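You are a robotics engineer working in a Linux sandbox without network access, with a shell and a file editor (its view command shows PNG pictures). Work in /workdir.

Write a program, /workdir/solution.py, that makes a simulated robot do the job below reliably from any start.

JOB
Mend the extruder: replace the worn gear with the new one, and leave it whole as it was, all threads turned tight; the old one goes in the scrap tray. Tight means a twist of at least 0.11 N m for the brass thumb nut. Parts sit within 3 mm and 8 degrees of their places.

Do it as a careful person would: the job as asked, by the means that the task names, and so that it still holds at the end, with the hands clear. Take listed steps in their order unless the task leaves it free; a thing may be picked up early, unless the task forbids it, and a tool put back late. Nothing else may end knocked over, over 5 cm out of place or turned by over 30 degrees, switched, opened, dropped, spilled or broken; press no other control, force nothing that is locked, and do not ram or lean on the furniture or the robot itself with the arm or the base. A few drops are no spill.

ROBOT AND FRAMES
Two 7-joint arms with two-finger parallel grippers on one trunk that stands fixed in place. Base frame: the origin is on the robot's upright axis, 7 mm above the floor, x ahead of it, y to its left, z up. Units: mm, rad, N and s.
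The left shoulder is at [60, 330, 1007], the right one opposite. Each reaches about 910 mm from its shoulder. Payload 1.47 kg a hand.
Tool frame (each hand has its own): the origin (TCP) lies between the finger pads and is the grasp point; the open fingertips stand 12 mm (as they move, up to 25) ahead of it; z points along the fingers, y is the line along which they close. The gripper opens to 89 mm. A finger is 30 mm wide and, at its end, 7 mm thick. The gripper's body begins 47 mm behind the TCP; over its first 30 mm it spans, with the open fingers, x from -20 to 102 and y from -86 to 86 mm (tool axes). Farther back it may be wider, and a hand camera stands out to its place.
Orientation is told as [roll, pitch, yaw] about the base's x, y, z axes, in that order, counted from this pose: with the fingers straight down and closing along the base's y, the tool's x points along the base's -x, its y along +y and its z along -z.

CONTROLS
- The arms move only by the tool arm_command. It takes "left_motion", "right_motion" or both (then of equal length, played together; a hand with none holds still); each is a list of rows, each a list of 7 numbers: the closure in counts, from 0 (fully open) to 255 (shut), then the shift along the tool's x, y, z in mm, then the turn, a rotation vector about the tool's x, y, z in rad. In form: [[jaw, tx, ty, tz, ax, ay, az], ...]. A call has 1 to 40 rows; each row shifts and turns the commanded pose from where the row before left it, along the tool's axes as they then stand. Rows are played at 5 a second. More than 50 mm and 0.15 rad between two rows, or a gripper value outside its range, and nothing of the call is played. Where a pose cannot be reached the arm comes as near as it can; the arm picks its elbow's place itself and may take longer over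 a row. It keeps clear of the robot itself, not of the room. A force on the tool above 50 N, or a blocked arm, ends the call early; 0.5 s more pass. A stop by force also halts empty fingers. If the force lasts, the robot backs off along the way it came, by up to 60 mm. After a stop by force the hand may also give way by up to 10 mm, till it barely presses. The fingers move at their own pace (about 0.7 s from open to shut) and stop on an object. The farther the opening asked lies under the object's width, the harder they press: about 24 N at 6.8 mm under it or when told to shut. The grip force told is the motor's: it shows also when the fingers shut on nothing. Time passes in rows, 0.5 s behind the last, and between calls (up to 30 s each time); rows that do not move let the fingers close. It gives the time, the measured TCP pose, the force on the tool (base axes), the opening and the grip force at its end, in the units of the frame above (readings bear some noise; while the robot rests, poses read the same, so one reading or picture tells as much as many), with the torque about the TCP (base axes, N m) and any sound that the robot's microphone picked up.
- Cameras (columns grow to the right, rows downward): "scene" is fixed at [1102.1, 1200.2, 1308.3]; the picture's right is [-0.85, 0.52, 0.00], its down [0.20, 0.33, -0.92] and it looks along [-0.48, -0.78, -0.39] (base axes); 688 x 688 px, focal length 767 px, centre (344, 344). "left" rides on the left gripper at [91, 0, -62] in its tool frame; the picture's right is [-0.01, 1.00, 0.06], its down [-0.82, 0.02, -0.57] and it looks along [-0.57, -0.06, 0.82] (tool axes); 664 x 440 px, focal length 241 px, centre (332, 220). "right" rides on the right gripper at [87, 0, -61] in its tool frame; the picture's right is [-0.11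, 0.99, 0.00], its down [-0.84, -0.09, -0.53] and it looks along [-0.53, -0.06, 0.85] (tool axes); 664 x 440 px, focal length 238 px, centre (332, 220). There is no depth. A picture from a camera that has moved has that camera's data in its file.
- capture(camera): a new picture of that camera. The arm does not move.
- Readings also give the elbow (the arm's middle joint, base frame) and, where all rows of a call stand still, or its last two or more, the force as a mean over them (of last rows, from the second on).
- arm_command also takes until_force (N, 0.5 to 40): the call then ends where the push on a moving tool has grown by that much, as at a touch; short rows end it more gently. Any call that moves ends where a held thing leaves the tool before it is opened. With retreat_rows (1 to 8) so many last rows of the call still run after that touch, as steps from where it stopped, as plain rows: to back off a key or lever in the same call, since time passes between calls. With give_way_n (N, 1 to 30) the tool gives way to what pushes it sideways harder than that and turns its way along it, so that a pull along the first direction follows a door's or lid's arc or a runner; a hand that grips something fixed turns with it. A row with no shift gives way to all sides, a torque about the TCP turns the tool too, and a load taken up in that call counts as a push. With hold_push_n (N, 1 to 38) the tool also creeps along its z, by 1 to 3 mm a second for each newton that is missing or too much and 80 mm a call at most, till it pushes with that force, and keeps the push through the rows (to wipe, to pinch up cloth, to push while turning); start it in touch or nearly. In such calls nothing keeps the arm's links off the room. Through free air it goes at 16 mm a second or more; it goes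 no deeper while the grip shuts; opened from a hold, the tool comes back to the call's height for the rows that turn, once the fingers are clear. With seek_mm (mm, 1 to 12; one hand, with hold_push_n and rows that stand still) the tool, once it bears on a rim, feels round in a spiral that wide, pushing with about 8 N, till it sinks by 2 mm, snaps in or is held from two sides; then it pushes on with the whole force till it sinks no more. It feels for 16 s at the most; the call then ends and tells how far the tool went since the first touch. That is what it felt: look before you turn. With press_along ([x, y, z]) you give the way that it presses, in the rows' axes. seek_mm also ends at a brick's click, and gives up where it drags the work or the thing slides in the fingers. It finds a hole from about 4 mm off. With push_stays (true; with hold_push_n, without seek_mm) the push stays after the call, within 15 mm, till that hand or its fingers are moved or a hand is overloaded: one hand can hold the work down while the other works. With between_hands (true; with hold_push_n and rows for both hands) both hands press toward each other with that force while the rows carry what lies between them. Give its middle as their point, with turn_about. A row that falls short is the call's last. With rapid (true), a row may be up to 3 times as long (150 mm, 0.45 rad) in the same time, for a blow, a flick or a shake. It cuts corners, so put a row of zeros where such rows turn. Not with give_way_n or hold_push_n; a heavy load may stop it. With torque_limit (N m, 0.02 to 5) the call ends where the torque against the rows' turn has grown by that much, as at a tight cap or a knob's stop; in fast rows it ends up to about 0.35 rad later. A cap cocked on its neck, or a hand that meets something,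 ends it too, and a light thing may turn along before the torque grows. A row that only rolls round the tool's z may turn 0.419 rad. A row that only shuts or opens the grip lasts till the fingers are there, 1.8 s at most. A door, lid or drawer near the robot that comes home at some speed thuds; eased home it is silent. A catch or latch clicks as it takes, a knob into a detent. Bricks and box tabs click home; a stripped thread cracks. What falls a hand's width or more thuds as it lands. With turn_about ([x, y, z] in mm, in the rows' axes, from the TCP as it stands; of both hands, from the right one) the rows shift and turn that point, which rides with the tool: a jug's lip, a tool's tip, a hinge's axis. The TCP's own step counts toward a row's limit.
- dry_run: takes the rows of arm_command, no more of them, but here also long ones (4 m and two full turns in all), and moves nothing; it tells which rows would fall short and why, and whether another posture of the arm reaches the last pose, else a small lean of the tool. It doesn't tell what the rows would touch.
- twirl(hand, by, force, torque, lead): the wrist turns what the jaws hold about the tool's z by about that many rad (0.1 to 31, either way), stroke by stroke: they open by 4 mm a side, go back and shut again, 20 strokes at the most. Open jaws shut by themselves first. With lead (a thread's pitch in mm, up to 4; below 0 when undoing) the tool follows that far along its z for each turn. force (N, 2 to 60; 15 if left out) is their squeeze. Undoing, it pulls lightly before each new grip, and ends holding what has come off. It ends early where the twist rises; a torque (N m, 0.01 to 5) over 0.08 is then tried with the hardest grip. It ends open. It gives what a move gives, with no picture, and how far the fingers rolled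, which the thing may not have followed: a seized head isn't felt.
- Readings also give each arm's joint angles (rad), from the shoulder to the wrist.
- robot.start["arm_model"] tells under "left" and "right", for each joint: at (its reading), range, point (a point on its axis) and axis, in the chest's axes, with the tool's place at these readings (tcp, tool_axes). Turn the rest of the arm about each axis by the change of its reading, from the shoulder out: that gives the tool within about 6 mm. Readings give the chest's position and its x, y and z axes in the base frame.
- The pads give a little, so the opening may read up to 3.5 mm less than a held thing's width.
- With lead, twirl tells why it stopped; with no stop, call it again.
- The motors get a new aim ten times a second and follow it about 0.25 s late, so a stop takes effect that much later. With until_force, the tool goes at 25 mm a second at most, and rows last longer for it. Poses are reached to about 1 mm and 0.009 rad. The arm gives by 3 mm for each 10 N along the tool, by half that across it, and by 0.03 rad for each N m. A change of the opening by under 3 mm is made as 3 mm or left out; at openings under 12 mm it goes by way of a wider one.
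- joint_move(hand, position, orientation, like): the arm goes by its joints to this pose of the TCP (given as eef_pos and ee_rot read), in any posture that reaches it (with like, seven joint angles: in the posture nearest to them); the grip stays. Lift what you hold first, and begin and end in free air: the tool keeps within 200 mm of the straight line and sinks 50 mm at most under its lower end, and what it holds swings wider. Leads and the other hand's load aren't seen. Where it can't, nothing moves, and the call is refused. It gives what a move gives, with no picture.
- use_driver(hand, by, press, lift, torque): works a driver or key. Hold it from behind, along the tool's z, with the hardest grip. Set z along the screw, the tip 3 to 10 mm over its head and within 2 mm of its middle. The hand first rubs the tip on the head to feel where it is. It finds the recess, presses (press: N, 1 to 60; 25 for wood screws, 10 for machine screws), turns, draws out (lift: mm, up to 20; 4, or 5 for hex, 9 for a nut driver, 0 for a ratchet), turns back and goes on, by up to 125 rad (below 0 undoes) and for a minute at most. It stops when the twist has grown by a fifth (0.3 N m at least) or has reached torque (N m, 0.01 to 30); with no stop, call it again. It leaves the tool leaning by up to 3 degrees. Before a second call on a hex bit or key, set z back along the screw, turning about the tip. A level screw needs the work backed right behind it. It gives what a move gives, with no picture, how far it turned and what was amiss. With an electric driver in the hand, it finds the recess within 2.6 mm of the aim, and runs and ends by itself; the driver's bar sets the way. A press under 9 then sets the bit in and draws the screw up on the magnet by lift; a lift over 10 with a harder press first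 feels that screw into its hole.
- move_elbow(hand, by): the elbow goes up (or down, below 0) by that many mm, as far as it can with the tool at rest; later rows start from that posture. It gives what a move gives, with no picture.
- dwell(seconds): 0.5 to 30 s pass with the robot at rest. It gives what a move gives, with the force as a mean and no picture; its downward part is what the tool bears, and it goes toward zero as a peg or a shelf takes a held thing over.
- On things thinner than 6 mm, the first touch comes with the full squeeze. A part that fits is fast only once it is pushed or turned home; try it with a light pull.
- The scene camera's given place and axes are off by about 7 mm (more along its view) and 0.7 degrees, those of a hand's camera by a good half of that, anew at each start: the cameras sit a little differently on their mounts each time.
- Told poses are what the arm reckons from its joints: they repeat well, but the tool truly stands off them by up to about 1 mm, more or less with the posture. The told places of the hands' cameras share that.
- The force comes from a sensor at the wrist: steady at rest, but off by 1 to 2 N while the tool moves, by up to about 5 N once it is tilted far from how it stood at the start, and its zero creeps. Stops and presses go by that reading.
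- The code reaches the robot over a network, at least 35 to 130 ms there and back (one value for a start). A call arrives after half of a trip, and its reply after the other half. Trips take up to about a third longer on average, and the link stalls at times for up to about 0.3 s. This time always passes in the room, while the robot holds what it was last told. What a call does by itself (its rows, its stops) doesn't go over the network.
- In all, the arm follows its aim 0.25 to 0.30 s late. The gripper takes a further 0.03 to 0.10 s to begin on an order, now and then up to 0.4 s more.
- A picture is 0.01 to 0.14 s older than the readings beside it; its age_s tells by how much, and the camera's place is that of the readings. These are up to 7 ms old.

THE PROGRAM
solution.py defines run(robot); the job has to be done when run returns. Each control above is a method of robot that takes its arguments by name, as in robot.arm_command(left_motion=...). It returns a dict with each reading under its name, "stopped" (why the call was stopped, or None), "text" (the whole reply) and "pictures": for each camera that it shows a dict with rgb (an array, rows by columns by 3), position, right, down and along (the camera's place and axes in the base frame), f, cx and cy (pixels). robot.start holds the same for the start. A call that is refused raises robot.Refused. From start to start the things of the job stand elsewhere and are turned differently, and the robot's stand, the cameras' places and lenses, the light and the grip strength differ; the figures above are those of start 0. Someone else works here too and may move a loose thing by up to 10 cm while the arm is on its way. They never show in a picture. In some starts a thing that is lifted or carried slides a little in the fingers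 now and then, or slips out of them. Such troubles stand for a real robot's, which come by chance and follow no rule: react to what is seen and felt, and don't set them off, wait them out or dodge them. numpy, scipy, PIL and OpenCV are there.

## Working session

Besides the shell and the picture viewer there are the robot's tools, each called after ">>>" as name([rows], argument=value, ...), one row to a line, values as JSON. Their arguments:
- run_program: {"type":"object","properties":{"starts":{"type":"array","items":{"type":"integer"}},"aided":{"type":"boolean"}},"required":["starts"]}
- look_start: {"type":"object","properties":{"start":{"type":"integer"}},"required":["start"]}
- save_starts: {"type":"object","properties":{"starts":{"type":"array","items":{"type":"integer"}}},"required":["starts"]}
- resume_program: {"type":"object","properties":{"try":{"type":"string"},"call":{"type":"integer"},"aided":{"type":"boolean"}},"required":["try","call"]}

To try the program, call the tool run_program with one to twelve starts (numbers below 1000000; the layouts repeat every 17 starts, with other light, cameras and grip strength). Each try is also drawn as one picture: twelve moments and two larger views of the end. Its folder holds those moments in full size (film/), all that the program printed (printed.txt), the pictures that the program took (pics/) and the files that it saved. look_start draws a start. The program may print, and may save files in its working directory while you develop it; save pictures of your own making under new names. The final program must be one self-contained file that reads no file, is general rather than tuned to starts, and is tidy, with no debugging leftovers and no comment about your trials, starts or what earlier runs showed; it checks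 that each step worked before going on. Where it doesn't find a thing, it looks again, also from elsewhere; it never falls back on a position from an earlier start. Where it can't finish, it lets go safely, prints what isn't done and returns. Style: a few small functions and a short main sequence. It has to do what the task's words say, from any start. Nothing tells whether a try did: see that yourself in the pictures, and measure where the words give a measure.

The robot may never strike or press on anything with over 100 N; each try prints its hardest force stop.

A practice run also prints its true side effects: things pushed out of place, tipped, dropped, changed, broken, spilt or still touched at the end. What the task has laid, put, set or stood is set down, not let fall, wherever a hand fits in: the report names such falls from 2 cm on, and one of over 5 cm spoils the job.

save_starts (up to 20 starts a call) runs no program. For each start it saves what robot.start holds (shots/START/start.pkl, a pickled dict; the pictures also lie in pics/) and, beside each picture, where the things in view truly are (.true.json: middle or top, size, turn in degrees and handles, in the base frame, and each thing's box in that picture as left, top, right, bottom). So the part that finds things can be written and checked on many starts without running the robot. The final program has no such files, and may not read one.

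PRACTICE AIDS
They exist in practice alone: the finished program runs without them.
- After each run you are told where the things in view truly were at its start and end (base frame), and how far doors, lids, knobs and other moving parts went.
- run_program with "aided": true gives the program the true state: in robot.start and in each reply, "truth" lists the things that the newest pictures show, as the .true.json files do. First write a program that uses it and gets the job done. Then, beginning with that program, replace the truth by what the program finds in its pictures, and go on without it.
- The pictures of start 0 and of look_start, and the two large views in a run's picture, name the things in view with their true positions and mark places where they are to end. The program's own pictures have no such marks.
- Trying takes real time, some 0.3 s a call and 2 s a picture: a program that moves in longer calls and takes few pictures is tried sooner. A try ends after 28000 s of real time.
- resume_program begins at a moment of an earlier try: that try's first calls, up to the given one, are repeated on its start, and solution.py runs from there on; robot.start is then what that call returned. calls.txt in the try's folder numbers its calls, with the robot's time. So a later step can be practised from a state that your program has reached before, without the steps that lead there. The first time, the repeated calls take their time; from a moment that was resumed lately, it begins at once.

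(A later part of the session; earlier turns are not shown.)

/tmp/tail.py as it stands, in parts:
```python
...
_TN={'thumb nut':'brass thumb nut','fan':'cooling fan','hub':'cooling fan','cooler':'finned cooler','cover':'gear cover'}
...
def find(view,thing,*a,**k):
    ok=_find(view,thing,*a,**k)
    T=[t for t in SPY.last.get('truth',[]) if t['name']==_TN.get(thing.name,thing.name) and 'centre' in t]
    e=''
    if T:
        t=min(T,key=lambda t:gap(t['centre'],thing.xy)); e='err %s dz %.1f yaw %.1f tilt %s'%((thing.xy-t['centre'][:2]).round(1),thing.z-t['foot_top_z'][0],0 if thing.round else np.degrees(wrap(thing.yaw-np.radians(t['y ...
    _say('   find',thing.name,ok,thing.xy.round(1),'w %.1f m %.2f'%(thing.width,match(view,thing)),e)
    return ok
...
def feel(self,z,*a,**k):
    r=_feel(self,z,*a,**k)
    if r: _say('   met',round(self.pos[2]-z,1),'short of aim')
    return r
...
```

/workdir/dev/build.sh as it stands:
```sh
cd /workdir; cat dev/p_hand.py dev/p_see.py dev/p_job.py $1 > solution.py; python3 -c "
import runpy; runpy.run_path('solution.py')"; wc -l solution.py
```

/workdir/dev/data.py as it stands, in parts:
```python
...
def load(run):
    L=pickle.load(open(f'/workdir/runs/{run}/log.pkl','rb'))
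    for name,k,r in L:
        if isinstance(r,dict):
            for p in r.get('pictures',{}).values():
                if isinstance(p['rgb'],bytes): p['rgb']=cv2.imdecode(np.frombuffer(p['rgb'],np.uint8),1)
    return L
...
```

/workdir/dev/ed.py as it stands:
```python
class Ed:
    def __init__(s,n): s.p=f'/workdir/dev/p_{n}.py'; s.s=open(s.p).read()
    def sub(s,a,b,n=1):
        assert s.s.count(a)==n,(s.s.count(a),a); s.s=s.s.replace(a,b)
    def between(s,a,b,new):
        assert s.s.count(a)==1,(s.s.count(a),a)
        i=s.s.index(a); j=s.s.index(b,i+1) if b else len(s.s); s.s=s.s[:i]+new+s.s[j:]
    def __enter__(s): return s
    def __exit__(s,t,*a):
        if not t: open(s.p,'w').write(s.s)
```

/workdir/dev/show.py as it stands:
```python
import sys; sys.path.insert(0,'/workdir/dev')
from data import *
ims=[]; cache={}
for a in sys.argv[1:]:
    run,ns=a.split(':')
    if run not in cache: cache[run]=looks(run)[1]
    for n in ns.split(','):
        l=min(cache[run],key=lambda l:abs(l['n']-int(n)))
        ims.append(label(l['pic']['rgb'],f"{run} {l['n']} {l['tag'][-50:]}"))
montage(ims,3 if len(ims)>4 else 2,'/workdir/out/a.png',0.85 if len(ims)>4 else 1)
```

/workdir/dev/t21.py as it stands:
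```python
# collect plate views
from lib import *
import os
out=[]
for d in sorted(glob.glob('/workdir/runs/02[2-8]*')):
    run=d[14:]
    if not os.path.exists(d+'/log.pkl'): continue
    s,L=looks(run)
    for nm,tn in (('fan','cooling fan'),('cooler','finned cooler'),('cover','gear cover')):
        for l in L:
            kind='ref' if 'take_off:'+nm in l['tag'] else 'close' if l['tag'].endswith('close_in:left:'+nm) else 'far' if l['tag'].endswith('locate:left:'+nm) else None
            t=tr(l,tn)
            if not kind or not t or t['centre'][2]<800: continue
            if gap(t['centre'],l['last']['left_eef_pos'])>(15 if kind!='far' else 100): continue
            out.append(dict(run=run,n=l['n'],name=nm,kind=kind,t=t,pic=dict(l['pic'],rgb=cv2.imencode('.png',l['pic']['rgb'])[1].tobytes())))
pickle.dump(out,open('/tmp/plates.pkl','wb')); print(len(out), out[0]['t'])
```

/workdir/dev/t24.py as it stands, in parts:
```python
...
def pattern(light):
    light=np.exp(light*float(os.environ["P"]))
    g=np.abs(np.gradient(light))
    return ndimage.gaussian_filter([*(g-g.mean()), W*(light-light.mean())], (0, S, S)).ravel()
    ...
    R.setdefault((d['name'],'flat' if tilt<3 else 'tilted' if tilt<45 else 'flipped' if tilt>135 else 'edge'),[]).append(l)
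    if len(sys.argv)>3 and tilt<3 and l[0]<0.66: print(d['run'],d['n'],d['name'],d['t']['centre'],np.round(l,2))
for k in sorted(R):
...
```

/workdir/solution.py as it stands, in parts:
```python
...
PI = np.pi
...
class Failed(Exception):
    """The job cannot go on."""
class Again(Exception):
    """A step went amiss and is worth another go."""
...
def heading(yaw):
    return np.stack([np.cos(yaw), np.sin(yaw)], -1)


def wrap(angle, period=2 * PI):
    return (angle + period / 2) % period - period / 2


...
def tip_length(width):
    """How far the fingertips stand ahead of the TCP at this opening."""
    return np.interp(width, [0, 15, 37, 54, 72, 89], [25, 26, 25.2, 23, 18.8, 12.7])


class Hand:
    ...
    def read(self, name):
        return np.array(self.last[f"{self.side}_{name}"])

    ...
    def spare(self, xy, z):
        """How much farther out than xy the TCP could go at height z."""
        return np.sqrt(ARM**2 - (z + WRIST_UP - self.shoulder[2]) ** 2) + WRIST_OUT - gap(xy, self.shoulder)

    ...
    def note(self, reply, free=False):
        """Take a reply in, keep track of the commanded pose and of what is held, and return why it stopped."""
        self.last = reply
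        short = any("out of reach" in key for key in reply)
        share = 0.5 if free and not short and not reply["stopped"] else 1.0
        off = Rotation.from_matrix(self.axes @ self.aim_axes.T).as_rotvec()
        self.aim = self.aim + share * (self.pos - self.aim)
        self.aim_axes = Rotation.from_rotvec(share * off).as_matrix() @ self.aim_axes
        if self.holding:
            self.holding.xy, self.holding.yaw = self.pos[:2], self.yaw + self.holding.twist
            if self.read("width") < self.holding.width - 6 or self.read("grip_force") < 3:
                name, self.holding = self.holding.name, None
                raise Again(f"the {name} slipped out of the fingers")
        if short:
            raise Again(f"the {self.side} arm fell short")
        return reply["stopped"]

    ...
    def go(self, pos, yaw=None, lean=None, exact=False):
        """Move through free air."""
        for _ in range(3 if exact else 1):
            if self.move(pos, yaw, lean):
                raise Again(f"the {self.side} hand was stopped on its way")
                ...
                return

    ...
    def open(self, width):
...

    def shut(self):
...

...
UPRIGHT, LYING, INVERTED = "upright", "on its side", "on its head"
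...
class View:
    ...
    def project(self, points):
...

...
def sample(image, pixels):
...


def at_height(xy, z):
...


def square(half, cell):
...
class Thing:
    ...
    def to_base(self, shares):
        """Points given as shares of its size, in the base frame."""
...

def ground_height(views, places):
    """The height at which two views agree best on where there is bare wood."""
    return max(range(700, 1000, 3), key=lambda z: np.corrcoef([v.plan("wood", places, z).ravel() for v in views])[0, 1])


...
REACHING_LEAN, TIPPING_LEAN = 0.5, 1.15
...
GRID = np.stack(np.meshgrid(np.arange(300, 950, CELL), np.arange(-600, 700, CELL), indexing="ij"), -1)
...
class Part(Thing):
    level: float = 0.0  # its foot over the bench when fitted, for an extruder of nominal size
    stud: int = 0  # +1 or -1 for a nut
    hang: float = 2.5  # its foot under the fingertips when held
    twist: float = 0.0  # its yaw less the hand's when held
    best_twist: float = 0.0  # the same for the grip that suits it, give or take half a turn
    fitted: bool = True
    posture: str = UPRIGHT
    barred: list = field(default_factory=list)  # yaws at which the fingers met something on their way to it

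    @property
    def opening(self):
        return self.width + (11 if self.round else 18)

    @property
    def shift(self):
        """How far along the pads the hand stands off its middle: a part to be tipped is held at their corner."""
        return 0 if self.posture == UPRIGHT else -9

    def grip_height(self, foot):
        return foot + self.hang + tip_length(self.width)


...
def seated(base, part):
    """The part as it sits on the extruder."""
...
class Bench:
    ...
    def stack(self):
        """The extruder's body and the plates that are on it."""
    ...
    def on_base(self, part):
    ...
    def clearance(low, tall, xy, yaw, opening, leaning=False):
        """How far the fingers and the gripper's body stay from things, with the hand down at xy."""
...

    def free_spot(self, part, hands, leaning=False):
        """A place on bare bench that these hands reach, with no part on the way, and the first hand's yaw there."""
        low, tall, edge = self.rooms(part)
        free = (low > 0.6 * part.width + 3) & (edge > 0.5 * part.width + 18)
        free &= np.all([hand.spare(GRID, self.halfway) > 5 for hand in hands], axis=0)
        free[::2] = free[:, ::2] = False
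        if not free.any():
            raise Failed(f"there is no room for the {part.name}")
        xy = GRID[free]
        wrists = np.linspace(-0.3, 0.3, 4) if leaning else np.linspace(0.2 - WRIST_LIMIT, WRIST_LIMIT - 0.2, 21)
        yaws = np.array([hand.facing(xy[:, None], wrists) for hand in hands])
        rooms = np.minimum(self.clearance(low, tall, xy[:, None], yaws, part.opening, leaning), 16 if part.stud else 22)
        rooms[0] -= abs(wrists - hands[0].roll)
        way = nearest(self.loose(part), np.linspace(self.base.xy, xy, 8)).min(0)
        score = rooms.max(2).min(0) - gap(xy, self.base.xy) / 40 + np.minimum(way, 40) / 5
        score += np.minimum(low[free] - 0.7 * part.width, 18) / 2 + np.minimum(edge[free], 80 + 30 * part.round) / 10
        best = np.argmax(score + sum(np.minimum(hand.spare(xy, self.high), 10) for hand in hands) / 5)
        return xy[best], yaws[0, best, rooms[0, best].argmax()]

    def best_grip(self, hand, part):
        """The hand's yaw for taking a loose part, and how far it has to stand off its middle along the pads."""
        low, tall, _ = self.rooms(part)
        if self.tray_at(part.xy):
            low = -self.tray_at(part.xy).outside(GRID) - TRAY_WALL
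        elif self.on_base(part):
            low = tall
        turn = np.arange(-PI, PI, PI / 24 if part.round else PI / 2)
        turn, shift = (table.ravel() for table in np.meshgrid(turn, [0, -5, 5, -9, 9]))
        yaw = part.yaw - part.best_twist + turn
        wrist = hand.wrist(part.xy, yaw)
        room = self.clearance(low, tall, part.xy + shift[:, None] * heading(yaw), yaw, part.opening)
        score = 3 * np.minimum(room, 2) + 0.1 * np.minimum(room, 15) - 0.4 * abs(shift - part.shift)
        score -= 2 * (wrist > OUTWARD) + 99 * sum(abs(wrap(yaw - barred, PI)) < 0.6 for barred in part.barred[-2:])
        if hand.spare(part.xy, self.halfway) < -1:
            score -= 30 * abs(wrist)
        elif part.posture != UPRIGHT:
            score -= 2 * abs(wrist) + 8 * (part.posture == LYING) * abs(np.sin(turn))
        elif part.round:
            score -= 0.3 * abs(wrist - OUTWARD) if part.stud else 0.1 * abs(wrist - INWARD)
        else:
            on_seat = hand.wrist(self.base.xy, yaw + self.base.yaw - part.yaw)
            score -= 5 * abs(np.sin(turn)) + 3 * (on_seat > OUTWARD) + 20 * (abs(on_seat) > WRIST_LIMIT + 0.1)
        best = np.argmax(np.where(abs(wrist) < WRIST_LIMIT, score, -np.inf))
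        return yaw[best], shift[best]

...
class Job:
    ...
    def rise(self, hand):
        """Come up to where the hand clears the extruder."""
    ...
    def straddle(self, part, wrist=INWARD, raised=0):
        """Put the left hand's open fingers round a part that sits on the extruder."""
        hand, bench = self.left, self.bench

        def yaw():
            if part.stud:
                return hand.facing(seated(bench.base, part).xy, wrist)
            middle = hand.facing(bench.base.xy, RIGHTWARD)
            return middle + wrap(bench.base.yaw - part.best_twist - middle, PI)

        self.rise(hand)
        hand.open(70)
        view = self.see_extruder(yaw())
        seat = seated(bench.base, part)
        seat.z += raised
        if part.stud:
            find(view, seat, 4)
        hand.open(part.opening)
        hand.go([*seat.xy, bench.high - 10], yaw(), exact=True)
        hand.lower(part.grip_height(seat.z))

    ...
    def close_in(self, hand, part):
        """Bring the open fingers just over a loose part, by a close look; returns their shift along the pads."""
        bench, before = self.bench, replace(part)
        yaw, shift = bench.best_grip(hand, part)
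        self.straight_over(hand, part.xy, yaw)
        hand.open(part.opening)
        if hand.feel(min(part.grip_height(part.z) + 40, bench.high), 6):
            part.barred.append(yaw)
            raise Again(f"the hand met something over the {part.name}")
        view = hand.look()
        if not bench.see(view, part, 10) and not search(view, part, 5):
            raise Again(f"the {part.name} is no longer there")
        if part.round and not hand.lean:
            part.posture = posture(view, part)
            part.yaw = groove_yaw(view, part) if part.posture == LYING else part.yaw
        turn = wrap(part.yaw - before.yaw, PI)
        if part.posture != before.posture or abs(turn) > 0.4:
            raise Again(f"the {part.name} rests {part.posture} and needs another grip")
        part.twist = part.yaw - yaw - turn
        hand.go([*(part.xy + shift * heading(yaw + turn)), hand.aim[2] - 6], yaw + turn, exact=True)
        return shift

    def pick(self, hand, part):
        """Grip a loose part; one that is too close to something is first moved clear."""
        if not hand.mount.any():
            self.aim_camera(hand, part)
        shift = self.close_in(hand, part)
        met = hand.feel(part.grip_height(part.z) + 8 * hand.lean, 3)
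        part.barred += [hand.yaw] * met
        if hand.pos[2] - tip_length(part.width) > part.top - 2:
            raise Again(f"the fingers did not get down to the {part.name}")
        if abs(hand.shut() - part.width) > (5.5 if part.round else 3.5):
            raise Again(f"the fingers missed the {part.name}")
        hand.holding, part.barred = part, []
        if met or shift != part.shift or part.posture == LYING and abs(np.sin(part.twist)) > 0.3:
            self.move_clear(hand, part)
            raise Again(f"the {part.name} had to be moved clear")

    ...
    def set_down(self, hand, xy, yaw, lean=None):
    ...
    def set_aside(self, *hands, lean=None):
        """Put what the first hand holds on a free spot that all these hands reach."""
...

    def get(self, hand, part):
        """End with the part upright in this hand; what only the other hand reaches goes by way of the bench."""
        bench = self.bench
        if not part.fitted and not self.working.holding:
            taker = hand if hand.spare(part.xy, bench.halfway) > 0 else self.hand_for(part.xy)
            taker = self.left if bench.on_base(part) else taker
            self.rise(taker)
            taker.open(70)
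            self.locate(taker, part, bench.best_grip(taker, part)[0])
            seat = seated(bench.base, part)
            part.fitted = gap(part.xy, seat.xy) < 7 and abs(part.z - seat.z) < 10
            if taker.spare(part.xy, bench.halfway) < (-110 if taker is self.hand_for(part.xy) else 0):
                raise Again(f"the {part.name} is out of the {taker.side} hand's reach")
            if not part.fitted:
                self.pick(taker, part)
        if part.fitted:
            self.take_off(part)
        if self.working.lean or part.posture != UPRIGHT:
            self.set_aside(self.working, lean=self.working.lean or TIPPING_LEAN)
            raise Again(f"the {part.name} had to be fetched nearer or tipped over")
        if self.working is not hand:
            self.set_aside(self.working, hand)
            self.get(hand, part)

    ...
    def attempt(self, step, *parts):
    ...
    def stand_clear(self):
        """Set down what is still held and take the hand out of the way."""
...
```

```bash
cd /workdir/dev; cat > /tmp/e.py <<'E'
from ed import Ed
with Ed('see') as e:
    e.sub('''def ground_height(''','''def pattern(view, plate):
    """How strongly a plate's top is lined along and across, place by place."""
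    rgb = sample(view.rgb, view.project(plate.to_base(at_height(square(0.44, 0.01), 1))))
    return ndimage.gaussian_filter(np.abs(np.gradient(rgb.sum(2))), (0, 4, 4)).ravel()


def plate_posture(view, plate, known):
    """How a plate rests and its yaw, going by whether and which way round it shows the known pattern."""
    def likeness(yaw, side):
        return np.corrcoef(known, pattern(view, replace(plate, yaw=yaw, size=plate.size * [1, side, 1])))[0, 1]

    yaws = plate.yaw + np.arange(4) * PI / 2
    straight, mirrored = np.array([[likeness(yaw, side) for yaw in yaws] for side in (1, -1)])
    if straight.max() < max(0.4, mirrored.max() - 0.18):
        return INVERTED, plate.yaw
    return UPRIGHT, yaws[np.argmax(straight + [0.23, 0, 0, 0])]


def ground_height(''')
with Ed('hand') as e:
    e.sub('''                name, self.holding = self.holding.name, None
                raise Again(f"the {name} slipped out of the fingers")''','''                part, self.holding = self.holding, None
                part.fell = True
                raise Again(f"the {part.name} slipped out of the fingers")''')
with Ed('job') as e:
    e.sub('''    posture: str = UPRIGHT
''','''    fell: bool = False
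    posture: str = UPRIGHT
    pattern: np.ndarray = None
''')
    e.sub('''return 0 if self.posture == UPRIGHT else -9''','''return -9 if self.round and self.posture != UPRIGHT else 0''')
    e.sub('''    def best_grip(self, hand, part):''','''    def stud_clearance(self, part, xy, yaw):
        """How far the fingers stay from the studs and their nuts while they close on a part, with the hand at xy."""
        rooms = []
        for nut in self.nuts:
            off = seated(self.base, nut).xy - xy
            along, across = (abs((off * heading(way)).sum(1)) for way in (yaw, yaw + PI / 2))
            room = np.max([along - 15, part.width / 2 - across, across - part.opening / 2 - 8], axis=0)
            rooms.append(room - (nut.width / 2 if nut.fitted else 2.5))
        return np.min(rooms, axis=0)

    def best_grip(self, hand, part):''')
    e.sub('''np.meshgrid(turn, [0, -5, 5, -9, 9]))
        yaw = part.yaw - part.best_twist + turn
        wrist = hand.wrist(part.xy, yaw)
        room = self.clearance(low, tall, part.xy + shift[:, None] * heading(yaw), yaw, part.opening)
''','''np.meshgrid(turn, np.arange(-2, 3) * (4.5 if part.round else 12)))
        yaw = part.yaw - part.best_twist + turn
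        wrist, xy = hand.wrist(part.xy, yaw), part.xy + shift[:, None] * heading(yaw)
        perched = part.z > self.base.top + 20
        room = self.stud_clearance(part, xy, yaw) if perched else self.clearance(low, tall, xy, yaw, part.opening)
''')
    e.sub('''            find(view, seat, 4)
''','''            find(view, seat, 4)
        elif not part.fell:
            part.pattern = pattern(view, seat)
''')
    e.sub('''        turn = wrap(part.yaw - before.yaw, PI)
''','''        elif part.fell and not hand.lean and not bench.on_base(part):
            part.posture, part.yaw = plate_posture(view, part, part.pattern)
        turn = wrap(part.yaw - before.yaw, PI if part.round else 2 * PI)
''')
    e.sub('''        if met or shift != part.shift or part.posture == LYING and abs(np.sin(part.twist)) > 0.3:
''','''        askew = part.posture == LYING and abs(np.sin(part.twist)) > 0.3 if part.round else self.bench.on_base(part)
        if met or askew or shift != part.shift:
''')
    e.sub('''    def get(self, hand, part):''','''    def turn_over(self, hand):
        """Roll the held plate onto its edge, and from there onto its other face."""
        plate, back = hand.holding, TIPPING_LEAN - PI / 2
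        xy, yaw = self.bench.free_spot(plate, [hand], leaning=True, spare=75)

        def fingertips_to(height, lean):
            fingers = tip_length(plate.width) * np.append(np.sin(lean) * heading(yaw), np.cos(lean))
            hand.go([*xy, plate.z + height] + fingers, lean=lean)

        self.set_down(hand, xy, yaw)
        fingertips_to(40, back)
        for height in (8, 16):
            fingertips_to(height, back)
            hand.shut()
            fingertips_to(50, back)
            fingertips_to(50, TIPPING_LEAN)
            hand.feel(plate.z, 3)
            hand.open(plate.opening)
        plate.posture = UPRIGHT

    def get(self, hand, part):''')
    e.sub('def free_spot(self, part, hands, leaning=False):','def free_spot(self, part, hands, leaning=False, spare=5):')
    e.sub('hand.spare(GRID, self.halfway) > 5 for','hand.spare(GRID, self.halfway) > spare for')
    e.sub('''        if self.working.lean or part.posture != UPRIGHT:
            self.set_aside(self.working, lean=self.working.lean or TIPPING_LEAN)
            raise Again(f"the {part.name} had to be fetched nearer or tipped over")
''','''        if self.working.lean or part.shift:
            self.set_aside(self.working, lean=self.working.lean or TIPPING_LEAN)
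            raise Again(f"the {part.name} had to be fetched nearer or tipped over")
        if part.posture != UPRIGHT:
            self.turn_over(self.working)
            raise Again(f"the {part.name} had to be turned over")
''')
E
PYTHONPATH=. python3 /tmp/e.py
cat > p_exp4.py <<'E'


def run(robot):
    job = Job(robot); bench = job.bench; hand = job.left
    rng = np.random.default_rng(int(abs(robot.start['left_eef_pos'][0]) * 10 + robot.start['pictures']['left']['f'] * 100))
    for s in (job.find_extruder, job.measure_extruder, job.feel_height, job.find_trays, job.draw_nearer): job.attempt(s)
    def truth(tag, part):
        r2 = robot.capture(camera='left')
        print(tag, [(t['name'], t['centre'], t['yaw'], t['tilt']) for t in r2['truth'] if 'centre' in t and t['name'] in (_TN.get(part.name, part.name), 'extruder')], 'believed', np.round(part.xy), round(np.degrees(wrap(part.yaw - bench.base.yaw))))
    def few(step, part):
        for _ in range(7):
            try: return step(part)
            except Again as t:
                print('again', t)
                if not job.working.holding and job.working.jaw == 255: job.working.open(job.working.read('width') + 10)
        raise Failed('too often')
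    def flip(part):
        job.get(hand, part); job.turn_over(hand); part.fell = True; job.rise(hand); truth('FLIPPED', part)
    def perch(part):
        job.get(hand, part); job.rise(hand)
        to = bench.base.to_base(np.array([14, -14, 0]) * rng.choice([-1, 1]) / bench.base.size)[:2]
        hand.go([*to, bench.high], bench.base.yaw - part.twist, exact=True); hand.feel(part.grip_height(bench.stack.top) - 3); hand.open(part.width + 4); part.fell = True
        job.rise(hand); truth('PERCHED', part)
    for nut in bench.nuts: job.attempt(job.lay_aside, nut)
    which = rng.integers(3)
    for i, plate in enumerate(bench.plates):
        try:
            if i == which: few(perch, plate); few(job.lay_aside, plate); truth('RECOVERED', plate)
            few(flip, plate); few(job.lay_aside, plate); truth('RECOVERED', plate)
        except Failed as t:
            print('LOST', plate.name, t)
            if plate.fitted or hand.holding: break
    job.stand_clear()
E
cd ..; cat dev/p_exp4.py dev/p_log.py > /tmp/tail.py; sh dev/build.sh /tmp/tail.py; cp solution.py dev/sol_029.py
```

```text
1199 solution.py
```

>>> run_program(starts=[310,300,304], aided=true)

```text
start 310: the program ran to its end; ended at 583 s after 254 calls; force stops 0; side effects: none; picture: runs/029_start310/film.png
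truly, at the start (base frame, mm): extruder middle [617.0, 194.0, 915.0], turned 180.0 degrees; new gear middle [622.0, -88.0, 875.0], turned -28.0 degrees; gear cover middle [617.0, 194.0, 929.0], turned 180.0 degrees; finned cooler middle [617.0, 194.0, 942.0], turned 180.0 degrees; cooling fan middle [617.0, 194.0, 953.0], turned 180.0 degrees; brass thumb nut middle [635.0, 212.0, 965.0], turned -73.0 degrees; brass thumb nut middle [599.0, 176.0, 965.0], turned 104.0 degrees; scrap tray top [561.0, -288.0, 868.0], turned -86.0 degrees; spares tray middle [620.0, -99.0, 878.0], turned -87.0 degrees; scrap tray middle [561.0, -288.0, 885.0], turned -86.0 degrees
truly, at the end (base frame, mm): extruder middle [617.0, 194.0, 915.0], turned 180.0 degrees; new gear middle [622.0, -88.0, 875.0], turned -28.0 degrees; gear cover middle [617.0, 194.0, 929.0], turned 180.0 degrees; finned cooler middle [513.0, -60.0, 870.0], turned 156.0 degrees; cooling fan middle [528.0, 76.0, 869.0], turned -133.0 degrees; brass thumb nut middle [584.0, 51.0, 870.0], turned -139.0 degrees; brass thumb nut middle [649.0, 68.0, 870.0], turned 153.0 degrees; scrap tray top [561.0, -288.0, 868.0], turned -86.0 degrees; spares tray middle [620.0, -99.0, 878.0], turned -87.0 degrees; scrap tray middle [561.0, -288.0, 885.0], turned -86.0 degrees; kit board middle [771.0, -34.0, 869.0], turned -119.0 degrees; sleeved wire on its holder middle [761.0, -303.0, 874.0], turned -44.0 degrees; hot air gun middle [831.0, -201.0, 882.0], turned -92.0 degrees; reflow hot plate start key middle [795.0, 199.0, 889.0], slid to -0.0 (shut 0.0, open 3.0); soldering iron middle [848.0, 105.0, 904.0], turned -92.0 degrees; soldering iron rest middle [869.0, 104.0, 889.0], turned -92.0 degrees
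truly, parts that move: reflow hot plate start key slides from 0 (shut) to 3 (open) mm: -0 at the start, -0 to -0 on the way, -0 at the end; brass wool slides from 0 (shut) to 10 (open) mm: -0 at the start, -0 to -0 on the way, -0 at the end; hot air gun trigger slides from 0 (shut) to 9 (open) mm: -0 at the start, -0 to -0 on the way, -0 at the end
[78] PERCHED [('extruder', [617.0, 194.0, 915.0], 180.0, 0), ('cooling fan', [602.0, 208.0, 953.0], 179.0, 0)] believed [602. 207.] 0
[95] again the fan had to be moved clear
[112] again the fan had to be moved clear
[130] RECOVERED [('extruder', [617.0, 194.0, 915.0], 180.0, 0), ('cooling fan', [544.0, 93.0, 869.0], -175.0, 0)] believed [544.  92.] 6
[163] FLIPPED [('extruder', [617.0, 194.0, 915.0], 180.0, 0), ('cooling fan', [521.0, 83.0, 869.0], -135.0, 180)] believed [528.  76.] 44
[172] again the fan rests on its head and needs another grip
[204] again the fan had to be turned over
[225] RECOVERED [('extruder', [617.0, 194.0, 915.0], 180.0, 0), ('cooling fan', [528.0, 76.0, 869.0], -133.0, 0)] believed [528.  75.] 47
[240] again the left arm fell short
[241] again the left arm fell short
[242] again the left arm fell short
[243] again the left arm fell short
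[244] again the left arm fell short
[245] again the left arm fell short
[246] again the left arm fell short
[246] LOST cooler too often
[247] again the left arm fell short
[248] again the left arm fell short
[249] again the left arm fell short
[250] again the left arm fell short
[251] again the left arm fell short
[252] again the left arm fell short
[253] again the left arm fell short
[253] LOST cover too often
[254] EXC Again('the left arm fell short')

start 300: the program ran to its end; ended at 836 s after 310 calls; force stops 0; side effects: none; picture: runs/029_start300/film.png
truly, at the start (base frame, mm): extruder middle [642.0, 342.0, 918.0], turned -18.0 degrees; new gear middle [663.0, 130.0, 878.0], turned 5.0 degrees; gear cover middle [642.0, 342.0, 932.0], turned -18.0 degrees; finned cooler middle [642.0, 342.0, 946.0], turned -18.0 degrees; cooling fan middle [642.0, 342.0, 957.0], turned -18.0 degrees; brass thumb nut middle [620.0, 330.0, 969.0], turned -173.0 degrees; brass thumb nut middle [665.0, 354.0, 969.0], turned -74.0 degrees; scrap tray top [700.0, -38.0, 871.0], turned -128.0 degrees; scrap tray middle [700.0, -38.0, 888.0], turned -128.0 degrees; spares tray middle [675.0, 129.0, 881.0], turned -82.0 degrees
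truly, at the end (base frame, mm): extruder middle [642.0, 343.0, 918.0], turned -17.0 degrees; new gear middle [663.0, 130.0, 878.0], turned 5.0 degrees; gear cover middle [609.0, 580.0, 875.0], turned 109.0 degrees; finned cooler middle [570.0, 220.0, 872.0], turned -12.0 degrees; cooling fan middle [600.0, 484.0, 872.0], turned 92.0 degrees; brass thumb nut middle [632.0, 211.0, 873.0], turned -62.0 degrees; brass thumb nut middle [663.0, 461.0, 873.0], turned -127.0 degrees; worn gear middle [642.0, 342.0, 931.0], turned -17.0 degrees; scrap tray top [700.0, -38.0, 871.0], turned -128.0 degrees; pasted board middle [798.0, 620.0, 869.0], turned -85.0 degrees; plywood corner piece middle [757.0, 718.0, 889.0], turned -84.0 degrees; reflow hot plate middle [871.0, 520.0, 898.0], turned -84.0 degrees; extruder leaflet middle [585.0, 862.0, 993.0], turned -84.0 degrees; sprocket middle [901.0, 699.0, 875.0], turned -113.0 degrees; soldering iron middle [876.0, 390.0, 906.0], turned -83.0 degrees; soldering iron rest middle [896.0, 392.0, 891.0], turned -84.0 degrees
truly, parts that move: reflow hot plate start key slides from 0 (shut) to 3 (open) mm: -0 at the start, -0 to -0 on the way, -0 at the end; brass wool slides from 0 (shut) to 10 (open) mm: -0 at the start, -0 to -0 on the way, -0 at the end; hot air gun trigger slides from 0 (shut) to 9 (open) mm: -0 at the start, -0 to -0 on the way, -0 at the end
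[94] FLIPPED [] believed [609. 484.] 106
[103] again the fan rests on its head and needs another grip
[134] again the fan had to be turned over
[156] RECOVERED [('extruder', [642.0, 342.0, 918.0], -17.0, 0), ('cooling fan', [600.0, 484.0, 872.0], 92.0, 0)] believed [600. 484.] 109
[186] FLIPPED [] believed [568. 220.] 0
[195] again the cooler rests on its head and needs another grip
[226] again the cooler had to be turned over
[246] RECOVERED [('extruder', [642.0, 342.0, 918.0], -17.0, 0), ('finned cooler', [570.0, 220.0, 872.0], -12.0, 0)] believed [569. 220.] 5
[261] PERCHED [('extruder', [642.0, 343.0, 918.0], -17.0, 0), ('gear cover', [519.0, 418.0, 875.0], 110.0, 180)] believed [633. 362.] 0
[270] again the cover rests on its head and needs another grip
[280] again the cover rests upright and needs another grip
[290] again the cover rests on its head and needs another grip
[309] again the left arm fell short
[309] EXC Refused('row 1 steps farther than a row can; nothing moved')

start 304: the program ran to its end; ended at 762 s after 285 calls; force stops 0; side effects: none; picture: runs/029_start304/film.png
truly, at the start (base frame, mm): extruder middle [694.0, 273.0, 912.0], turned -88.0 degrees; new gear middle [640.0, 65.0, 873.0], turned -102.0 degrees; gear cover middle [694.0, 273.0, 926.0], turned -88.0 degrees; finned cooler middle [694.0, 273.0, 940.0], turned -88.0 degrees; cooling fan middle [694.0, 273.0, 951.0], turned -88.0 degrees; brass thumb nut middle [676.0, 290.0, 963.0], turned 26.0 degrees; brass thumb nut middle [713.0, 255.0, 962.0], turned -88.0 degrees; scrap tray top [672.0, -191.0, 866.0], turned -104.0 degrees; spares tray middle [663.0, 58.0, 876.0], turned -85.0 degrees; scrap tray middle [672.0, -191.0, 882.0], turned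 -104.0 degrees
truly, at the end (base frame, mm): extruder middle [694.0, 274.0, 912.0], turned -87.0 degrees; new gear middle [640.0, 65.0, 873.0], turned -102.0 degrees; gear cover middle [693.0, 274.0, 926.0], turned -87.0 degrees; finned cooler middle [584.0, 355.0, 867.0], turned -171.0 degrees; cooling fan middle [591.0, 173.0, 867.0], turned -92.0 degrees; brass thumb nut middle [664.0, 148.0, 868.0], turned 144.0 degrees; brass thumb nut middle [664.0, 381.0, 868.0], turned -150.0 degrees; worn gear middle [693.0, 274.0, 925.0], turned -87.0 degrees; scrap tray top [672.0, -191.0, 866.0], turned -104.0 degrees
truly, parts that move: reflow hot plate start key slides from 0 (shut) to 3 (open) mm: -0 at the start, -0 to -0 on the way, -0 at the end; brass wool slides from 0 (shut) to 10 (open) mm: -0 at the start, -0 to -0 on the way, -0 at the end
[94] FLIPPED [('extruder', [695.0, 273.0, 912.0], -88.0, 0), ('cooling fan', [585.0, 172.0, 867.0], -88.0, 180)] believed [593. 172.] -1
[103] again the fan rests on its head and needs another grip
[134] again the fan had to be turned over
[152] again the fan slipped out of the fingers
[172] RECOVERED [('extruder', [695.0, 273.0, 912.0], -88.0, 0), ('cooling fan', [591.0, 173.0, 867.0], -92.0, 0)] believed [592. 172.] -4
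[187] PERCHED [('extruder', [694.0, 274.0, 912.0], -87.0, 0), ('finned cooler', [710.0, 288.0, 940.0], -88.0, 0)] believed [709. 287.] 0
[205] again the cooler had to be moved clear
[224] RECOVERED [('extruder', [694.0, 274.0, 912.0], -87.0, 0), ('finned cooler', [586.0, 269.0, 867.0], -153.0, 0)] believed [585. 269.] -65
[257] FLIPPED [('extruder', [694.0, 274.0, 912.0], -87.0, 0), ('finned cooler', [584.0, 355.0, 867.0], -171.0, 180)] believed [592. 356.] 97
[259] again the left arm fell short
[261] again the left arm fell short
[263] again the left arm fell short
[265] again the left arm fell short
[267] again the left arm fell short
[269] again the left arm fell short
[271] again the left arm fell short
[271] LOST cooler too often
[273] again the left arm fell short
[275] again the left arm fell short
[277] again the left arm fell short
[279] again the left arm fell short
[280] again the left arm fell short
[282] again the left arm fell short
[284] again the left arm fell short
[284] LOST cover too often
[285] EXC Again('the left arm fell short')
```

```bash
cd /workdir; cat > dev/joints.py <<'E'
import sys,pickle, numpy as np
run,a,b=sys.argv[1],int(sys.argv[2]),int(sys.argv[3])
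L=pickle.load(open(f'/workdir/runs/{run}/log.pkl','rb')); n=0
if len(sys.argv)>4: print(L[0][2]['arm_model']['left']['range'],L[0][2]['arm_model']['right']['range'])
for name,k,r in L:
    if name in('print','start'): continue
    n+=1
    if not a<=n<=b or name in('capture','dwell'): continue
    side='right' if 'right_motion' in k or k.get('hand')=='right' else 'left'
    print(n,len(k.get(side+'_motion',[])),r.get(side+'_eef_pos'),r.get(side+'_ee_rot'),'q',np.round(r.get(side+'_joint angles'),2).tolist(),[(x+': '+str(r[x]))[:330] for x in r if 'reach' in x])
E
python3 dev/joints.py 029_start310 236 241 r; python3 dev/joints.py 029_start300 299 309;  python3 dev/joints.py 029_start304 241 261; python3 dev/joints.py 029_start304 78 95
```

```text
[[-3.05433, 3.05433], [-2.02458, 2.05949], [-3.05433, 3.05433], [-0.05236, 3.15905], [-3.05433, 3.05433], [-1.65806, 3.10669], [-3.05433, 3.05433]] [[-3.05433, 3.05433], [-2.02458, 2.05949], [-3.05433, 3.05433], [-0.05236, 3.15905], [-3.05433, 3.05433], [-1.65806, 3.10669], [-3.05433, 3.05433]]
236 8 [512.4, -59.3, 1018.4] [0.004, 0.006, 2.731] q [0.36, 0.46, 0.48, 1.33, -0.21, 1.39, 0.42] []
237 31 [512.1, -59.4, 889.8] [0.0, -0.004, 2.731] q [0.32, 0.55, 0.49, 1.59, -0.28, 1.08, 0.47] []
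238 1 [512.0, -59.4, 889.8] [0.0, -0.004, 2.731] q [0.32, 0.55, 0.49, 1.59, -0.28, 1.08, 0.47] []
239 4 [511.6, -59.2, 1017.5] [-0.004, 0.005, 2.731] q [0.35, 0.47, 0.5, 1.33, -0.23, 1.4, 0.43] []
240 4 [519.2, -63.4, 935.0] [0.002, -0.382, 2.733] q [0.59, 1.13, 0.38, 0.37, -0.21, 2.02, 0.36] ['left hand out of reach, approached as far as the arm can: row 4 (row 4: the arm is stretched; short by 9.0 mm and 0.035 rad)']
241 3 [518.9, -63.5, 934.9] [0.002, -0.38, 2.732] q [0.6, 1.15, 0.38, 0.33, -0.21, 2.04, 0.35] ['left hand out of reach, approached as far as the arm can: row 1 (row 1: the arm is stretched; short by 26.0 mm and 0.035 rad)']
301 1 [518.0, 417.3, 927.5] [-0.002, 0.011, -2.795] q [-2.02, -0.1, 1.81, 2.13, 0.12, 0.98, 0.07] []
302 8 [518.3, 417.4, 892.9] [0.0, -0.002, -2.795] q [-2.13, -0.24, 1.9, 2.16, 0.28, 0.92, -0.05] []
303 1 [518.7, 417.4, 892.9] [0.0, -0.002, -2.795] q [-2.14, -0.24, 1.9, 2.16, 0.28, 0.92, -0.05] []
304 4 [517.9, 416.8, 1021.4] [0.0, -0.002, -2.795] q [-1.95, 0.17, 1.84, 1.92, -0.17, 1.27, 0.29] []
305 6 [608.3, 579.4, 1021.0] [0.0, 0.005, -2.813] q [-2.9, -0.68, 2.08, 1.26, 0.58, 1.52, -0.42] []
306 31 [608.2, 580.1, 893.3] [0.0, 0.002, -2.813] q [-2.85, -0.75, 2.15, 1.53, 0.66, 1.22, -0.48] []
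307 1 [608.2, 580.1, 893.3] [0.0, 0.003, -2.813] q [-2.85, -0.75, 2.15, 1.53, 0.66, 1.22, -0.48] []
308 4 [608.4, 579.0, 1020.2] [0.0, -0.002, -2.813] q [-2.91, -0.67, 2.1, 1.25, 0.57, 1.52, -0.41] []
309 4 [612.8, 580.2, 970.3] [-0.002, -0.223, -2.817] q [-3.06, -1.18, 1.57, 0.84, 1.16, 2.02, -0.51] ['left hand out of reach, approached as far as the arm can: row 3 (row 3: joint 1 at its end (1 is at the shoulder); short by 21.0 mm and 0.087 rad)']
241 4 [592.0, 357.0, 1014.5] [0.0, 0.002, -2.991] q [0.06, 0.19, -0.12, 1.68, 0.02, 1.28, 0.08] []
242 4 [601.8, 356.4, 923.0] [0.0, -0.424, -2.991] q [0.0, 0.68, -0.1, 1.19, 0.09, 1.7, 0.05] []
243 1 [602.1, 357.1, 892.5] [0.0, -0.424, -2.991] q [0.0, 0.69, -0.1, 1.25, 0.09, 1.63, 0.04] []
244 1 [602.3, 357.0, 892.6] [-0.002, -0.424, -2.989] q [0.0, 0.69, -0.1, 1.25, 0.09, 1.63, 0.04] []
245 2 [601.0, 358.3, 932.1] [0.005, -0.419, -2.993] q [-0.0, 0.66, -0.1, 1.18, 0.09, 1.72, 0.04] []
246 13 [569.4, 352.6, 921.0] [0.004, 1.15, -2.991] q [0.95, 0.41, -0.97, 2.74, 0.01, -0.96, 0.37] []
247 14 [569.7, 353.4, 895.5] [0.009, 1.157, -2.983] q [0.86, 0.54, -0.88, 2.71, 0.02, -1.05, 0.45] []
248 1 [569.7, 353.4, 895.6] [-0.007, 1.15, -2.997] q [0.87, 0.53, -0.89, 2.71, 0.02, -1.03, 0.44] []
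249 13 [602.5, 356.7, 899.5] [-0.002, -0.421, -2.986] q [0.37, 0.8, -0.71, 1.22, 0.44, 1.71, -0.16] []
250 1 [602.2, 356.8, 899.4] [-0.002, -0.421, -2.986] q [0.37, 0.8, -0.71, 1.22, 0.44, 1.71, -0.16] []
251 1 [601.0, 358.2, 932.6] [-0.002, -0.424, -2.986] q [0.35, 0.77, -0.71, 1.16, 0.42, 1.79, -0.15] []
252 13 [569.8, 352.0, 921.1] [0.005, 1.148, -2.986] q [0.99, 0.43, -1.01, 2.74, 0.0, -0.95, 0.4] []
253 14 [570.4, 353.1, 885.1] [0.003, 1.148, -2.986] q [0.87, 0.6, -0.89, 2.7, 0.0, -1.06, 0.5] []
254 1 [570.4, 353.1, 885.0] [0.002, 1.148, -2.988] q [0.87, 0.6, -0.89, 2.7, 0.0, -1.06, 0.5] []
255 4 [569.4, 352.8, 1013.6] [0.002, 1.154, -2.993] q [1.29, -0.21, -1.08, 2.68, 0.64, -0.74, -0.52] []
256 9 [569.8, 352.3, 1013.9] [0.002, 0.001, -2.993] q [2.83, -0.87, -2.33, 0.79, 2.55, -1.65, -2.76] []
258 1 [569.7, 352.7, 1014.3] [0.0, 0.001, -2.993] q [2.82, -0.87, -2.33, 0.8, 2.55, -1.65, -2.76] []
259 1 [574.0, 353.8, 1014.9] [0.0, 0.001, -2.992] q [2.92, -0.87, -2.56, 0.7, 2.7, -1.66, -2.85] ['left hand out of reach, approached as far as the arm can: row 1 (row 1: joint 6 at its end (1 is at the shoulder); short by 19.0 mm and 0.0 rad)']
260 1 [573.9, 353.7, 1015.0] [0.0, 0.001, -2.992] q [2.92, -0.87, -2.56, 0.7, 2.7, -1.66, -2.85] []
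261 1 [576.2, 352.9, 1015.1] [0.002, 0.003, -2.993] q [2.99, -0.87, -2.75, 0.64, 2.85, -1.66, -2.92] ['left hand out of reach, approached as far as the arm can: row 1 (row 1: joint 6 at its end (1 is at the shoulder); short by 16.0 mm and 0.0 rad)']
78 4 [592.3, 171.3, 1014.4] [0.002, 0.0, -3.126] q [0.21, 0.27, 0.1, 1.57, -0.03, 1.31, 0.32] []
79 4 [601.3, 172.0, 923.4] [0.002, -0.428, -3.129] q [0.18, 0.77, 0.1, 1.03, 0.04, 1.75, 0.28] []
80 1 [602.2, 172.0, 892.1] [-0.005, -0.419, -3.126] q [0.18, 0.78, 0.1, 1.11, 0.04, 1.66, 0.28] []
81 1 [601.6, 172.6, 892.5] [-0.005, -0.419, -3.126] q [0.18, 0.77, 0.1, 1.12, 0.04, 1.66, 0.28] []
82 2 [601.4, 172.1, 932.7] [0.002, -0.424, -3.129] q [0.18, 0.77, 0.1, 1.01, 0.04, 1.78, 0.28] []
83 13 [569.9, 171.4, 921.8] [0.002, 1.147, -3.129] q [0.39, 0.02, -0.0, 2.43, -2.41, 0.55, 2.66] []
84 14 [570.5, 172.1, 893.8] [0.0, 1.15, -3.129] q [0.39, 0.09, 0.01, 2.44, -2.47, 0.62, 2.74] []
85 1 [570.3, 172.1, 893.7] [-0.002, 1.148, -3.131] q [0.39, 0.09, 0.01, 2.44, -2.46, 0.62, 2.74] []
86 13 [601.8, 171.9, 899.2] [0.002, -0.416, -3.129] q [0.14, 0.77, 0.17, 1.11, 0.0, 1.67, 0.3] []
87 1 [601.6, 171.8, 899.1] [0.0, -0.416, -3.129] q [0.14, 0.77, 0.17, 1.11, 0.0, 1.67, 0.3] []
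88 1 [601.4, 172.7, 933.4] [-0.002, -0.422, -3.127] q [0.14, 0.77, 0.17, 1.01, 0.0, 1.77, 0.3] []
89 13 [570.4, 172.6, 922.2] [0.014, 1.147, -3.114] q [0.3, 0.02, 0.08, 2.43, -2.41, 0.55, 2.66] []
90 14 [570.4, 171.4, 884.5] [-0.004, 1.15, -3.129] q [0.31, 0.12, 0.09, 2.44, -2.47, 0.65, 2.74] []
91 1 [571.3, 172.1, 884.7] [-0.004, 1.15, -3.129] q [0.31, 0.12, 0.09, 2.44, -2.48, 0.65, 2.75] []
92 4 [570.3, 172.7, 1014.8] [-0.002, 1.15, -3.128] q [0.26, -0.17, 0.06, 2.38, -2.12, 0.36, 2.3] []
93 9 [570.6, 171.2, 1014.5] [0.002, 0.003, -3.128] q [0.42, 0.19, -0.13, 1.67, 0.03, 1.28, 0.3] []
95 1 [570.8, 171.5, 1014.5] [0.0, 0.003, -3.128] q [0.42, 0.19, -0.13, 1.67, 0.02, 1.28, 0.3] []
```

```bash
cd /workdir; cat > dev/t25.py <<'E'
import sys,pickle,glob,numpy as np
np.set_printoptions(precision=2,suppress=True,linewidth=200)
for d in sorted(glob.glob(f'/workdir/runs/{sys.argv[1]}*')):
    L=pickle.load(open(d+'/log.pkl','rb'))
    o=[]
    for s in('left','right'):
        q=np.array([r[s+'_joint angles'] for n,k,r in L if isinstance(r,dict) and s+'_joint angles' in r and abs(np.array(r[s+'_ee_rot'][:2])).max()<0.1])
        o+=[s,abs(q[:,[0,2,4,6]]).max(0),'q2',q[:,1].min().round(2),'q4',q[:,3].min().round(2),'q6',q[:,5].min().round(2)]
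    print(d[14:],*o, 'SHORT' if 'fell short' in open(d+'/printed.txt').read() else '')
E
python3 dev/t25.py 025; python3 dev/t25.py 028
```

```text
025_start100 left [1.74 0.9  0.59 2.8 ] q2 -0.81 q4 0.78 q6 0.94 right [0.71 1.04 0.59 2.89] q2 -0.5 q4 1.12 q6 1.12 
025_start107 left [1.4  1.56 0.77 3.06] q2 -0.81 q4 0.82 q6 0.85 right [0.68 0.99 0.58 2.79] q2 -0.52 q4 0.8 q6 0.94 
025_start202 left [1.15 1.23 0.79 2.97] q2 -0.78 q4 0.8 q6 0.96 right [2.53 2.61 0.78 2.86] q2 -0.49 q4 1.12 q6 1.12 
025_start211 left [1.18 1.35 0.72 2.96] q2 -0.61 q4 0.71 q6 0.9 right [0.67 0.96 0.56 2.86] q2 -0.51 q4 1.18 q6 0.92 
025_start225 left [1.25 1.45 0.78 2.98] q2 -0.76 q4 0.83 q6 0.99 right [0.71 0.08 0.04 2.5 ] q2 -0.5 q4 1.5 q6 1.67 
025_start235 left [0.99 0.74 0.29 2.8 ] q2 -0.71 q4 0.84 q6 0.94 right [0.79 0.83 0.62 2.86] q2 -0.52 q4 0.7 q6 0.96 
025_start242 left [1.3  1.5  0.83 3.04] q2 -0.54 q4 0.83 q6 0.97 right [0.76 0.84 0.52 2.83] q2 -0.51 q4 1.05 q6 0.93 
025_start243 left [1.41 1.57 0.79 3.06] q2 -0.77 q4 0.82 q6 0.85 right [0.77 0.95 0.56 2.78] q2 -0.52 q4 0.83 q6 0.96 
025_start263 left [1.12 1.22 0.61 3.06] q2 -0.58 q4 0.86 q6 0.87 right [0.79 0.95 0.55 2.88] q2 -0.52 q4 0.79 q6 0.94 
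025_start274 left [1.12 1.07 0.74 2.91] q2 -0.5 q4 0.71 q6 0.94 right [0.76 0.93 0.41 2.86] q2 -0.5 q4 0.79 q6 1.0 
025_start276 left [1.11 1.08 0.47 3.06] q2 -0.53 q4 0.83 q6 0.88 right [0.77 0.93 0.52 2.86] q2 -0.51 q4 1.17 q6 0.93 
025_start33 left [1.04 1.17 0.6  2.91] q2 -0.7 q4 0.84 q6 0.89 right [0.77 0.76 0.37 2.81] q2 -0.5 q4 0.72 q6 0.92 
028_start263 left [1.12 1.22 0.6  3.06] q2 -0.58 q4 0.7 q6 0.89 right [0.79 0.85 0.2  2.81] q2 -0.51 q4 1.49 q6 0.93 
028_start300 left [1.18 1.49 0.81 3.  ] q2 -0.82 q4 0.84 q6 0.91 right [0.67 0.81 0.56 2.95] q2 -0.52 q4 0.73 q6 1.21 
028_start301 left [1.18 1.13 0.64 2.9 ] q2 -0.63 q4 0.74 q6 0.9 right [0.97 0.48 0.15 2.83] q2 -0.5 q4 1.17 q6 0.96 
028_start302 left [1.36 1.55 0.9  3.04] q2 -0.7 q4 0.85 q6 0.85 right [0.67 0.89 0.56 2.89] q2 -0.52 q4 1.03 q6 1.07 
028_start303 left [1.07 0.83 0.22 2.84] q2 -0.66 q4 0.83 q6 0.85 right [0.61 0.87 0.61 2.86] q2 -0.5 q4 0.69 q6 0.96 
028_start304 left [1.38 1.34 0.9  3.01] q2 -0.71 q4 0.8 q6 0.93 right [0.61 0.99 0.53 2.87] q2 -0.5 q4 1.14 q6 1.09 
028_start305 left [1.16 1.36 0.76 2.96] q2 -0.78 q4 0.84 q6 0.86 right [0.63 0.74 0.36 2.83] q2 -0.5 q4 1.02 q6 0.95 
028_start306 left [1.29 0.73 0.31 2.83] q2 -0.53 q4 0.82 q6 0.87 right [0.86 0.74 0.4  2.81] q2 -0.5 q4 0.74 q6 1.12 
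028_start307 left [1.22 1.17 0.25 2.84] q2 -0.65 q4 0.83 q6 0.87 right [0.78 0.68 0.29 2.79] q2 -0.51 q4 0.72 q6 1.08 
028_start308 left [1.3  1.19 0.84 2.96] q2 -0.72 q4 0.68 q6 0.93 right [0.75 0.86 0.57 2.85] q2 -0.5 q4 0.7 q6 1.05 
028_start309 left [1.21 1.31 0.72 3.07] q2 -0.53 q4 0.85 q6 0.91 right [0.91 0.86 0.41 2.83] q2 -0.52 q4 1.26 q6 1.0 
028_start310 left [1.22 1.31 0.63 3.04] q2 -0.74 q4 0.84 q6 0.88 right [0.81 0.92 0.45 2.84] q2 -0.49 q4 1.22 q6 0.93 
```

```bash
cd /workdir/dev; sed -i 's#02\[2-8\]#02[2-9]#' t21.py; python3 t21.py; rm /tmp/plates2.pkl /tmp/plates3.pkl; python3 t22.py 4 >/dev/null; sed -i "s/tilt<3 and l\[0\]<0.66/tilt>170 and d['name']!='cooler'/" t24.py;  P=1 python3 t24.py 4 0 v; python3 show.py 029_start300:270,280,290,255
```

```text
643 {'name': 'cooling fan', 'centre': [545.0, 238.0, 950.0], 'size': [47.0, 47.0, 10.0], 'yaw': -125.0, 'tilt': 0, 'foot_top_z': [945.0, 955.0]}
026_start108 108 fan [640.0, 37.0, 869.0] [0.29 0.27 0.22 0.28 0.27 0.28 0.29 0.23]
026_start108 144 fan [641.0, 35.0, 869.0] [0.29 0.28 0.23 0.27 0.27 0.28 0.28 0.23]
026_start108 179 fan [639.0, 38.0, 869.0] [0.29 0.29 0.24 0.28 0.28 0.28 0.29 0.24]
026_start108 410 cover [594.0, 290.0, 872.0] [0.5  0.38 0.19 0.41 0.09 0.45 0.11 0.82]
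026_start110 87 fan [691.0, 278.0, 861.0] [0.21 0.13 0.01 0.12 0.12 0.07 0.13 0.11]
026_start110 107 fan [672.0, 299.0, 861.0] [ 0.21  0.13 -0.03  0.11  0.09 -0.01  0.13  0.14]
026_start225 364 cover [618.0, -5.0, 872.0] [0.45 0.46 0.12 0.5  0.12 0.46 0.13 0.84]
026_start225 436 cover [609.0, 74.0, 872.0] [0.45 0.42 0.11 0.41 0.04 0.48 0.04 0.83]
028_start310 436 fan [504.0, 213.0, 874.0] [-0.01  0.03  0.3  -0.01  0.11  0.1  -0.09  0.19]
028_start310 453 fan [543.0, 97.0, 869.0] [0.18 0.18 0.26 0.2  0.28 0.22 0.1  0.22]
029_start300 270 cover [519.0, 418.0, 875.0] [0.52 0.38 0.19 0.38 0.07 0.51 0.07 0.83]
029_start300 280 cover [519.0, 418.0, 875.0] [0.52 0.43 0.24 0.38 0.11 0.48 0.14 0.86]
029_start300 290 cover [519.0, 418.0, 875.0] [0.52 0.39 0.19 0.38 0.07 0.5  0.07 0.82]
029_start300 300 cover [519.0, 418.0, 875.0] [0.53 0.43 0.23 0.39 0.12 0.49 0.13 0.87]
029_start304 103 fan [585.0, 172.0, 867.0] [0.29 0.21 0.32 0.28 0.19 0.25 0.23 0.33]
029_start304 113 fan [585.0, 172.0, 867.0] [0.26 0.21 0.33 0.28 0.2  0.24 0.22 0.33]
029_start310 172 fan [521.0, 83.0, 869.0] [0.26 0.21 0.24 0.24 0.18 0.25 0.28 0.25]
029_start310 182 fan [521.0, 83.0, 869.0] [0.25 0.21 0.21 0.22 0.17 0.23 0.25 0.23]
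('cooler', 'flat') 42 own [0.6  0.64 0.94 0.97] max 0.97 m90 [1.11 1.76] m180 [-0.23  0.04] mirror [0.02 0.09 0.16]
('cooler', 'flipped') 19 own [-0.19 -0.18 -0.09  0.06] max 0.18 m90 [-0.25 -0.08] m180 [-0.14  0.01] mirror [-0.12 -0.    0.03]
('cooler', 'tilted') 6 own [0.91 0.91 0.93 0.94] max 0.94 m90 [1.73 1.77] m180 [-0.02  0.02] mirror [0.06 0.08 0.09]
('cover', 'flat') 48 own [0.53 0.73 0.78 0.86] max 0.86 m90 [0.5 0.7] m180 [0.24 0.38] mirror [0.15 0.31 0.39]
('cover', 'flipped') 7 own [0.45 0.45 0.52 0.53] max 0.87 m90 [-0.05  0.1 ] m180 [0.28 0.33] mirror [-0.38 -0.34 -0.3 ]
('cover', 'tilted') 8 own [0.18 0.23 0.42 0.65] max 0.65 m90 [0.07 0.26] m180 [0.1  0.23] mirror [-0.01  0.07  0.26]
('fan', 'flat') 69 own [0.51 0.58 0.74 0.88] max 0.88 m90 [-0.18  0.05] m180 [-0.14  0.05] mirror [-0.06  0.02  0.11]
('fan', 'flipped') 12 own [-0.01  0.1   0.25  0.29] max 0.33 m90 [-0.06  0.01] m180 [-0.31  0.05] mirror [-0.02  0.    0.11]
('fan', 'tilted') 18 own [0.02 0.06 0.45 0.76] max 0.78 m90 [-0.19 -0.08] m180 [-0.25 -0.09] mirror [-0.1  -0.01  0.05]
```

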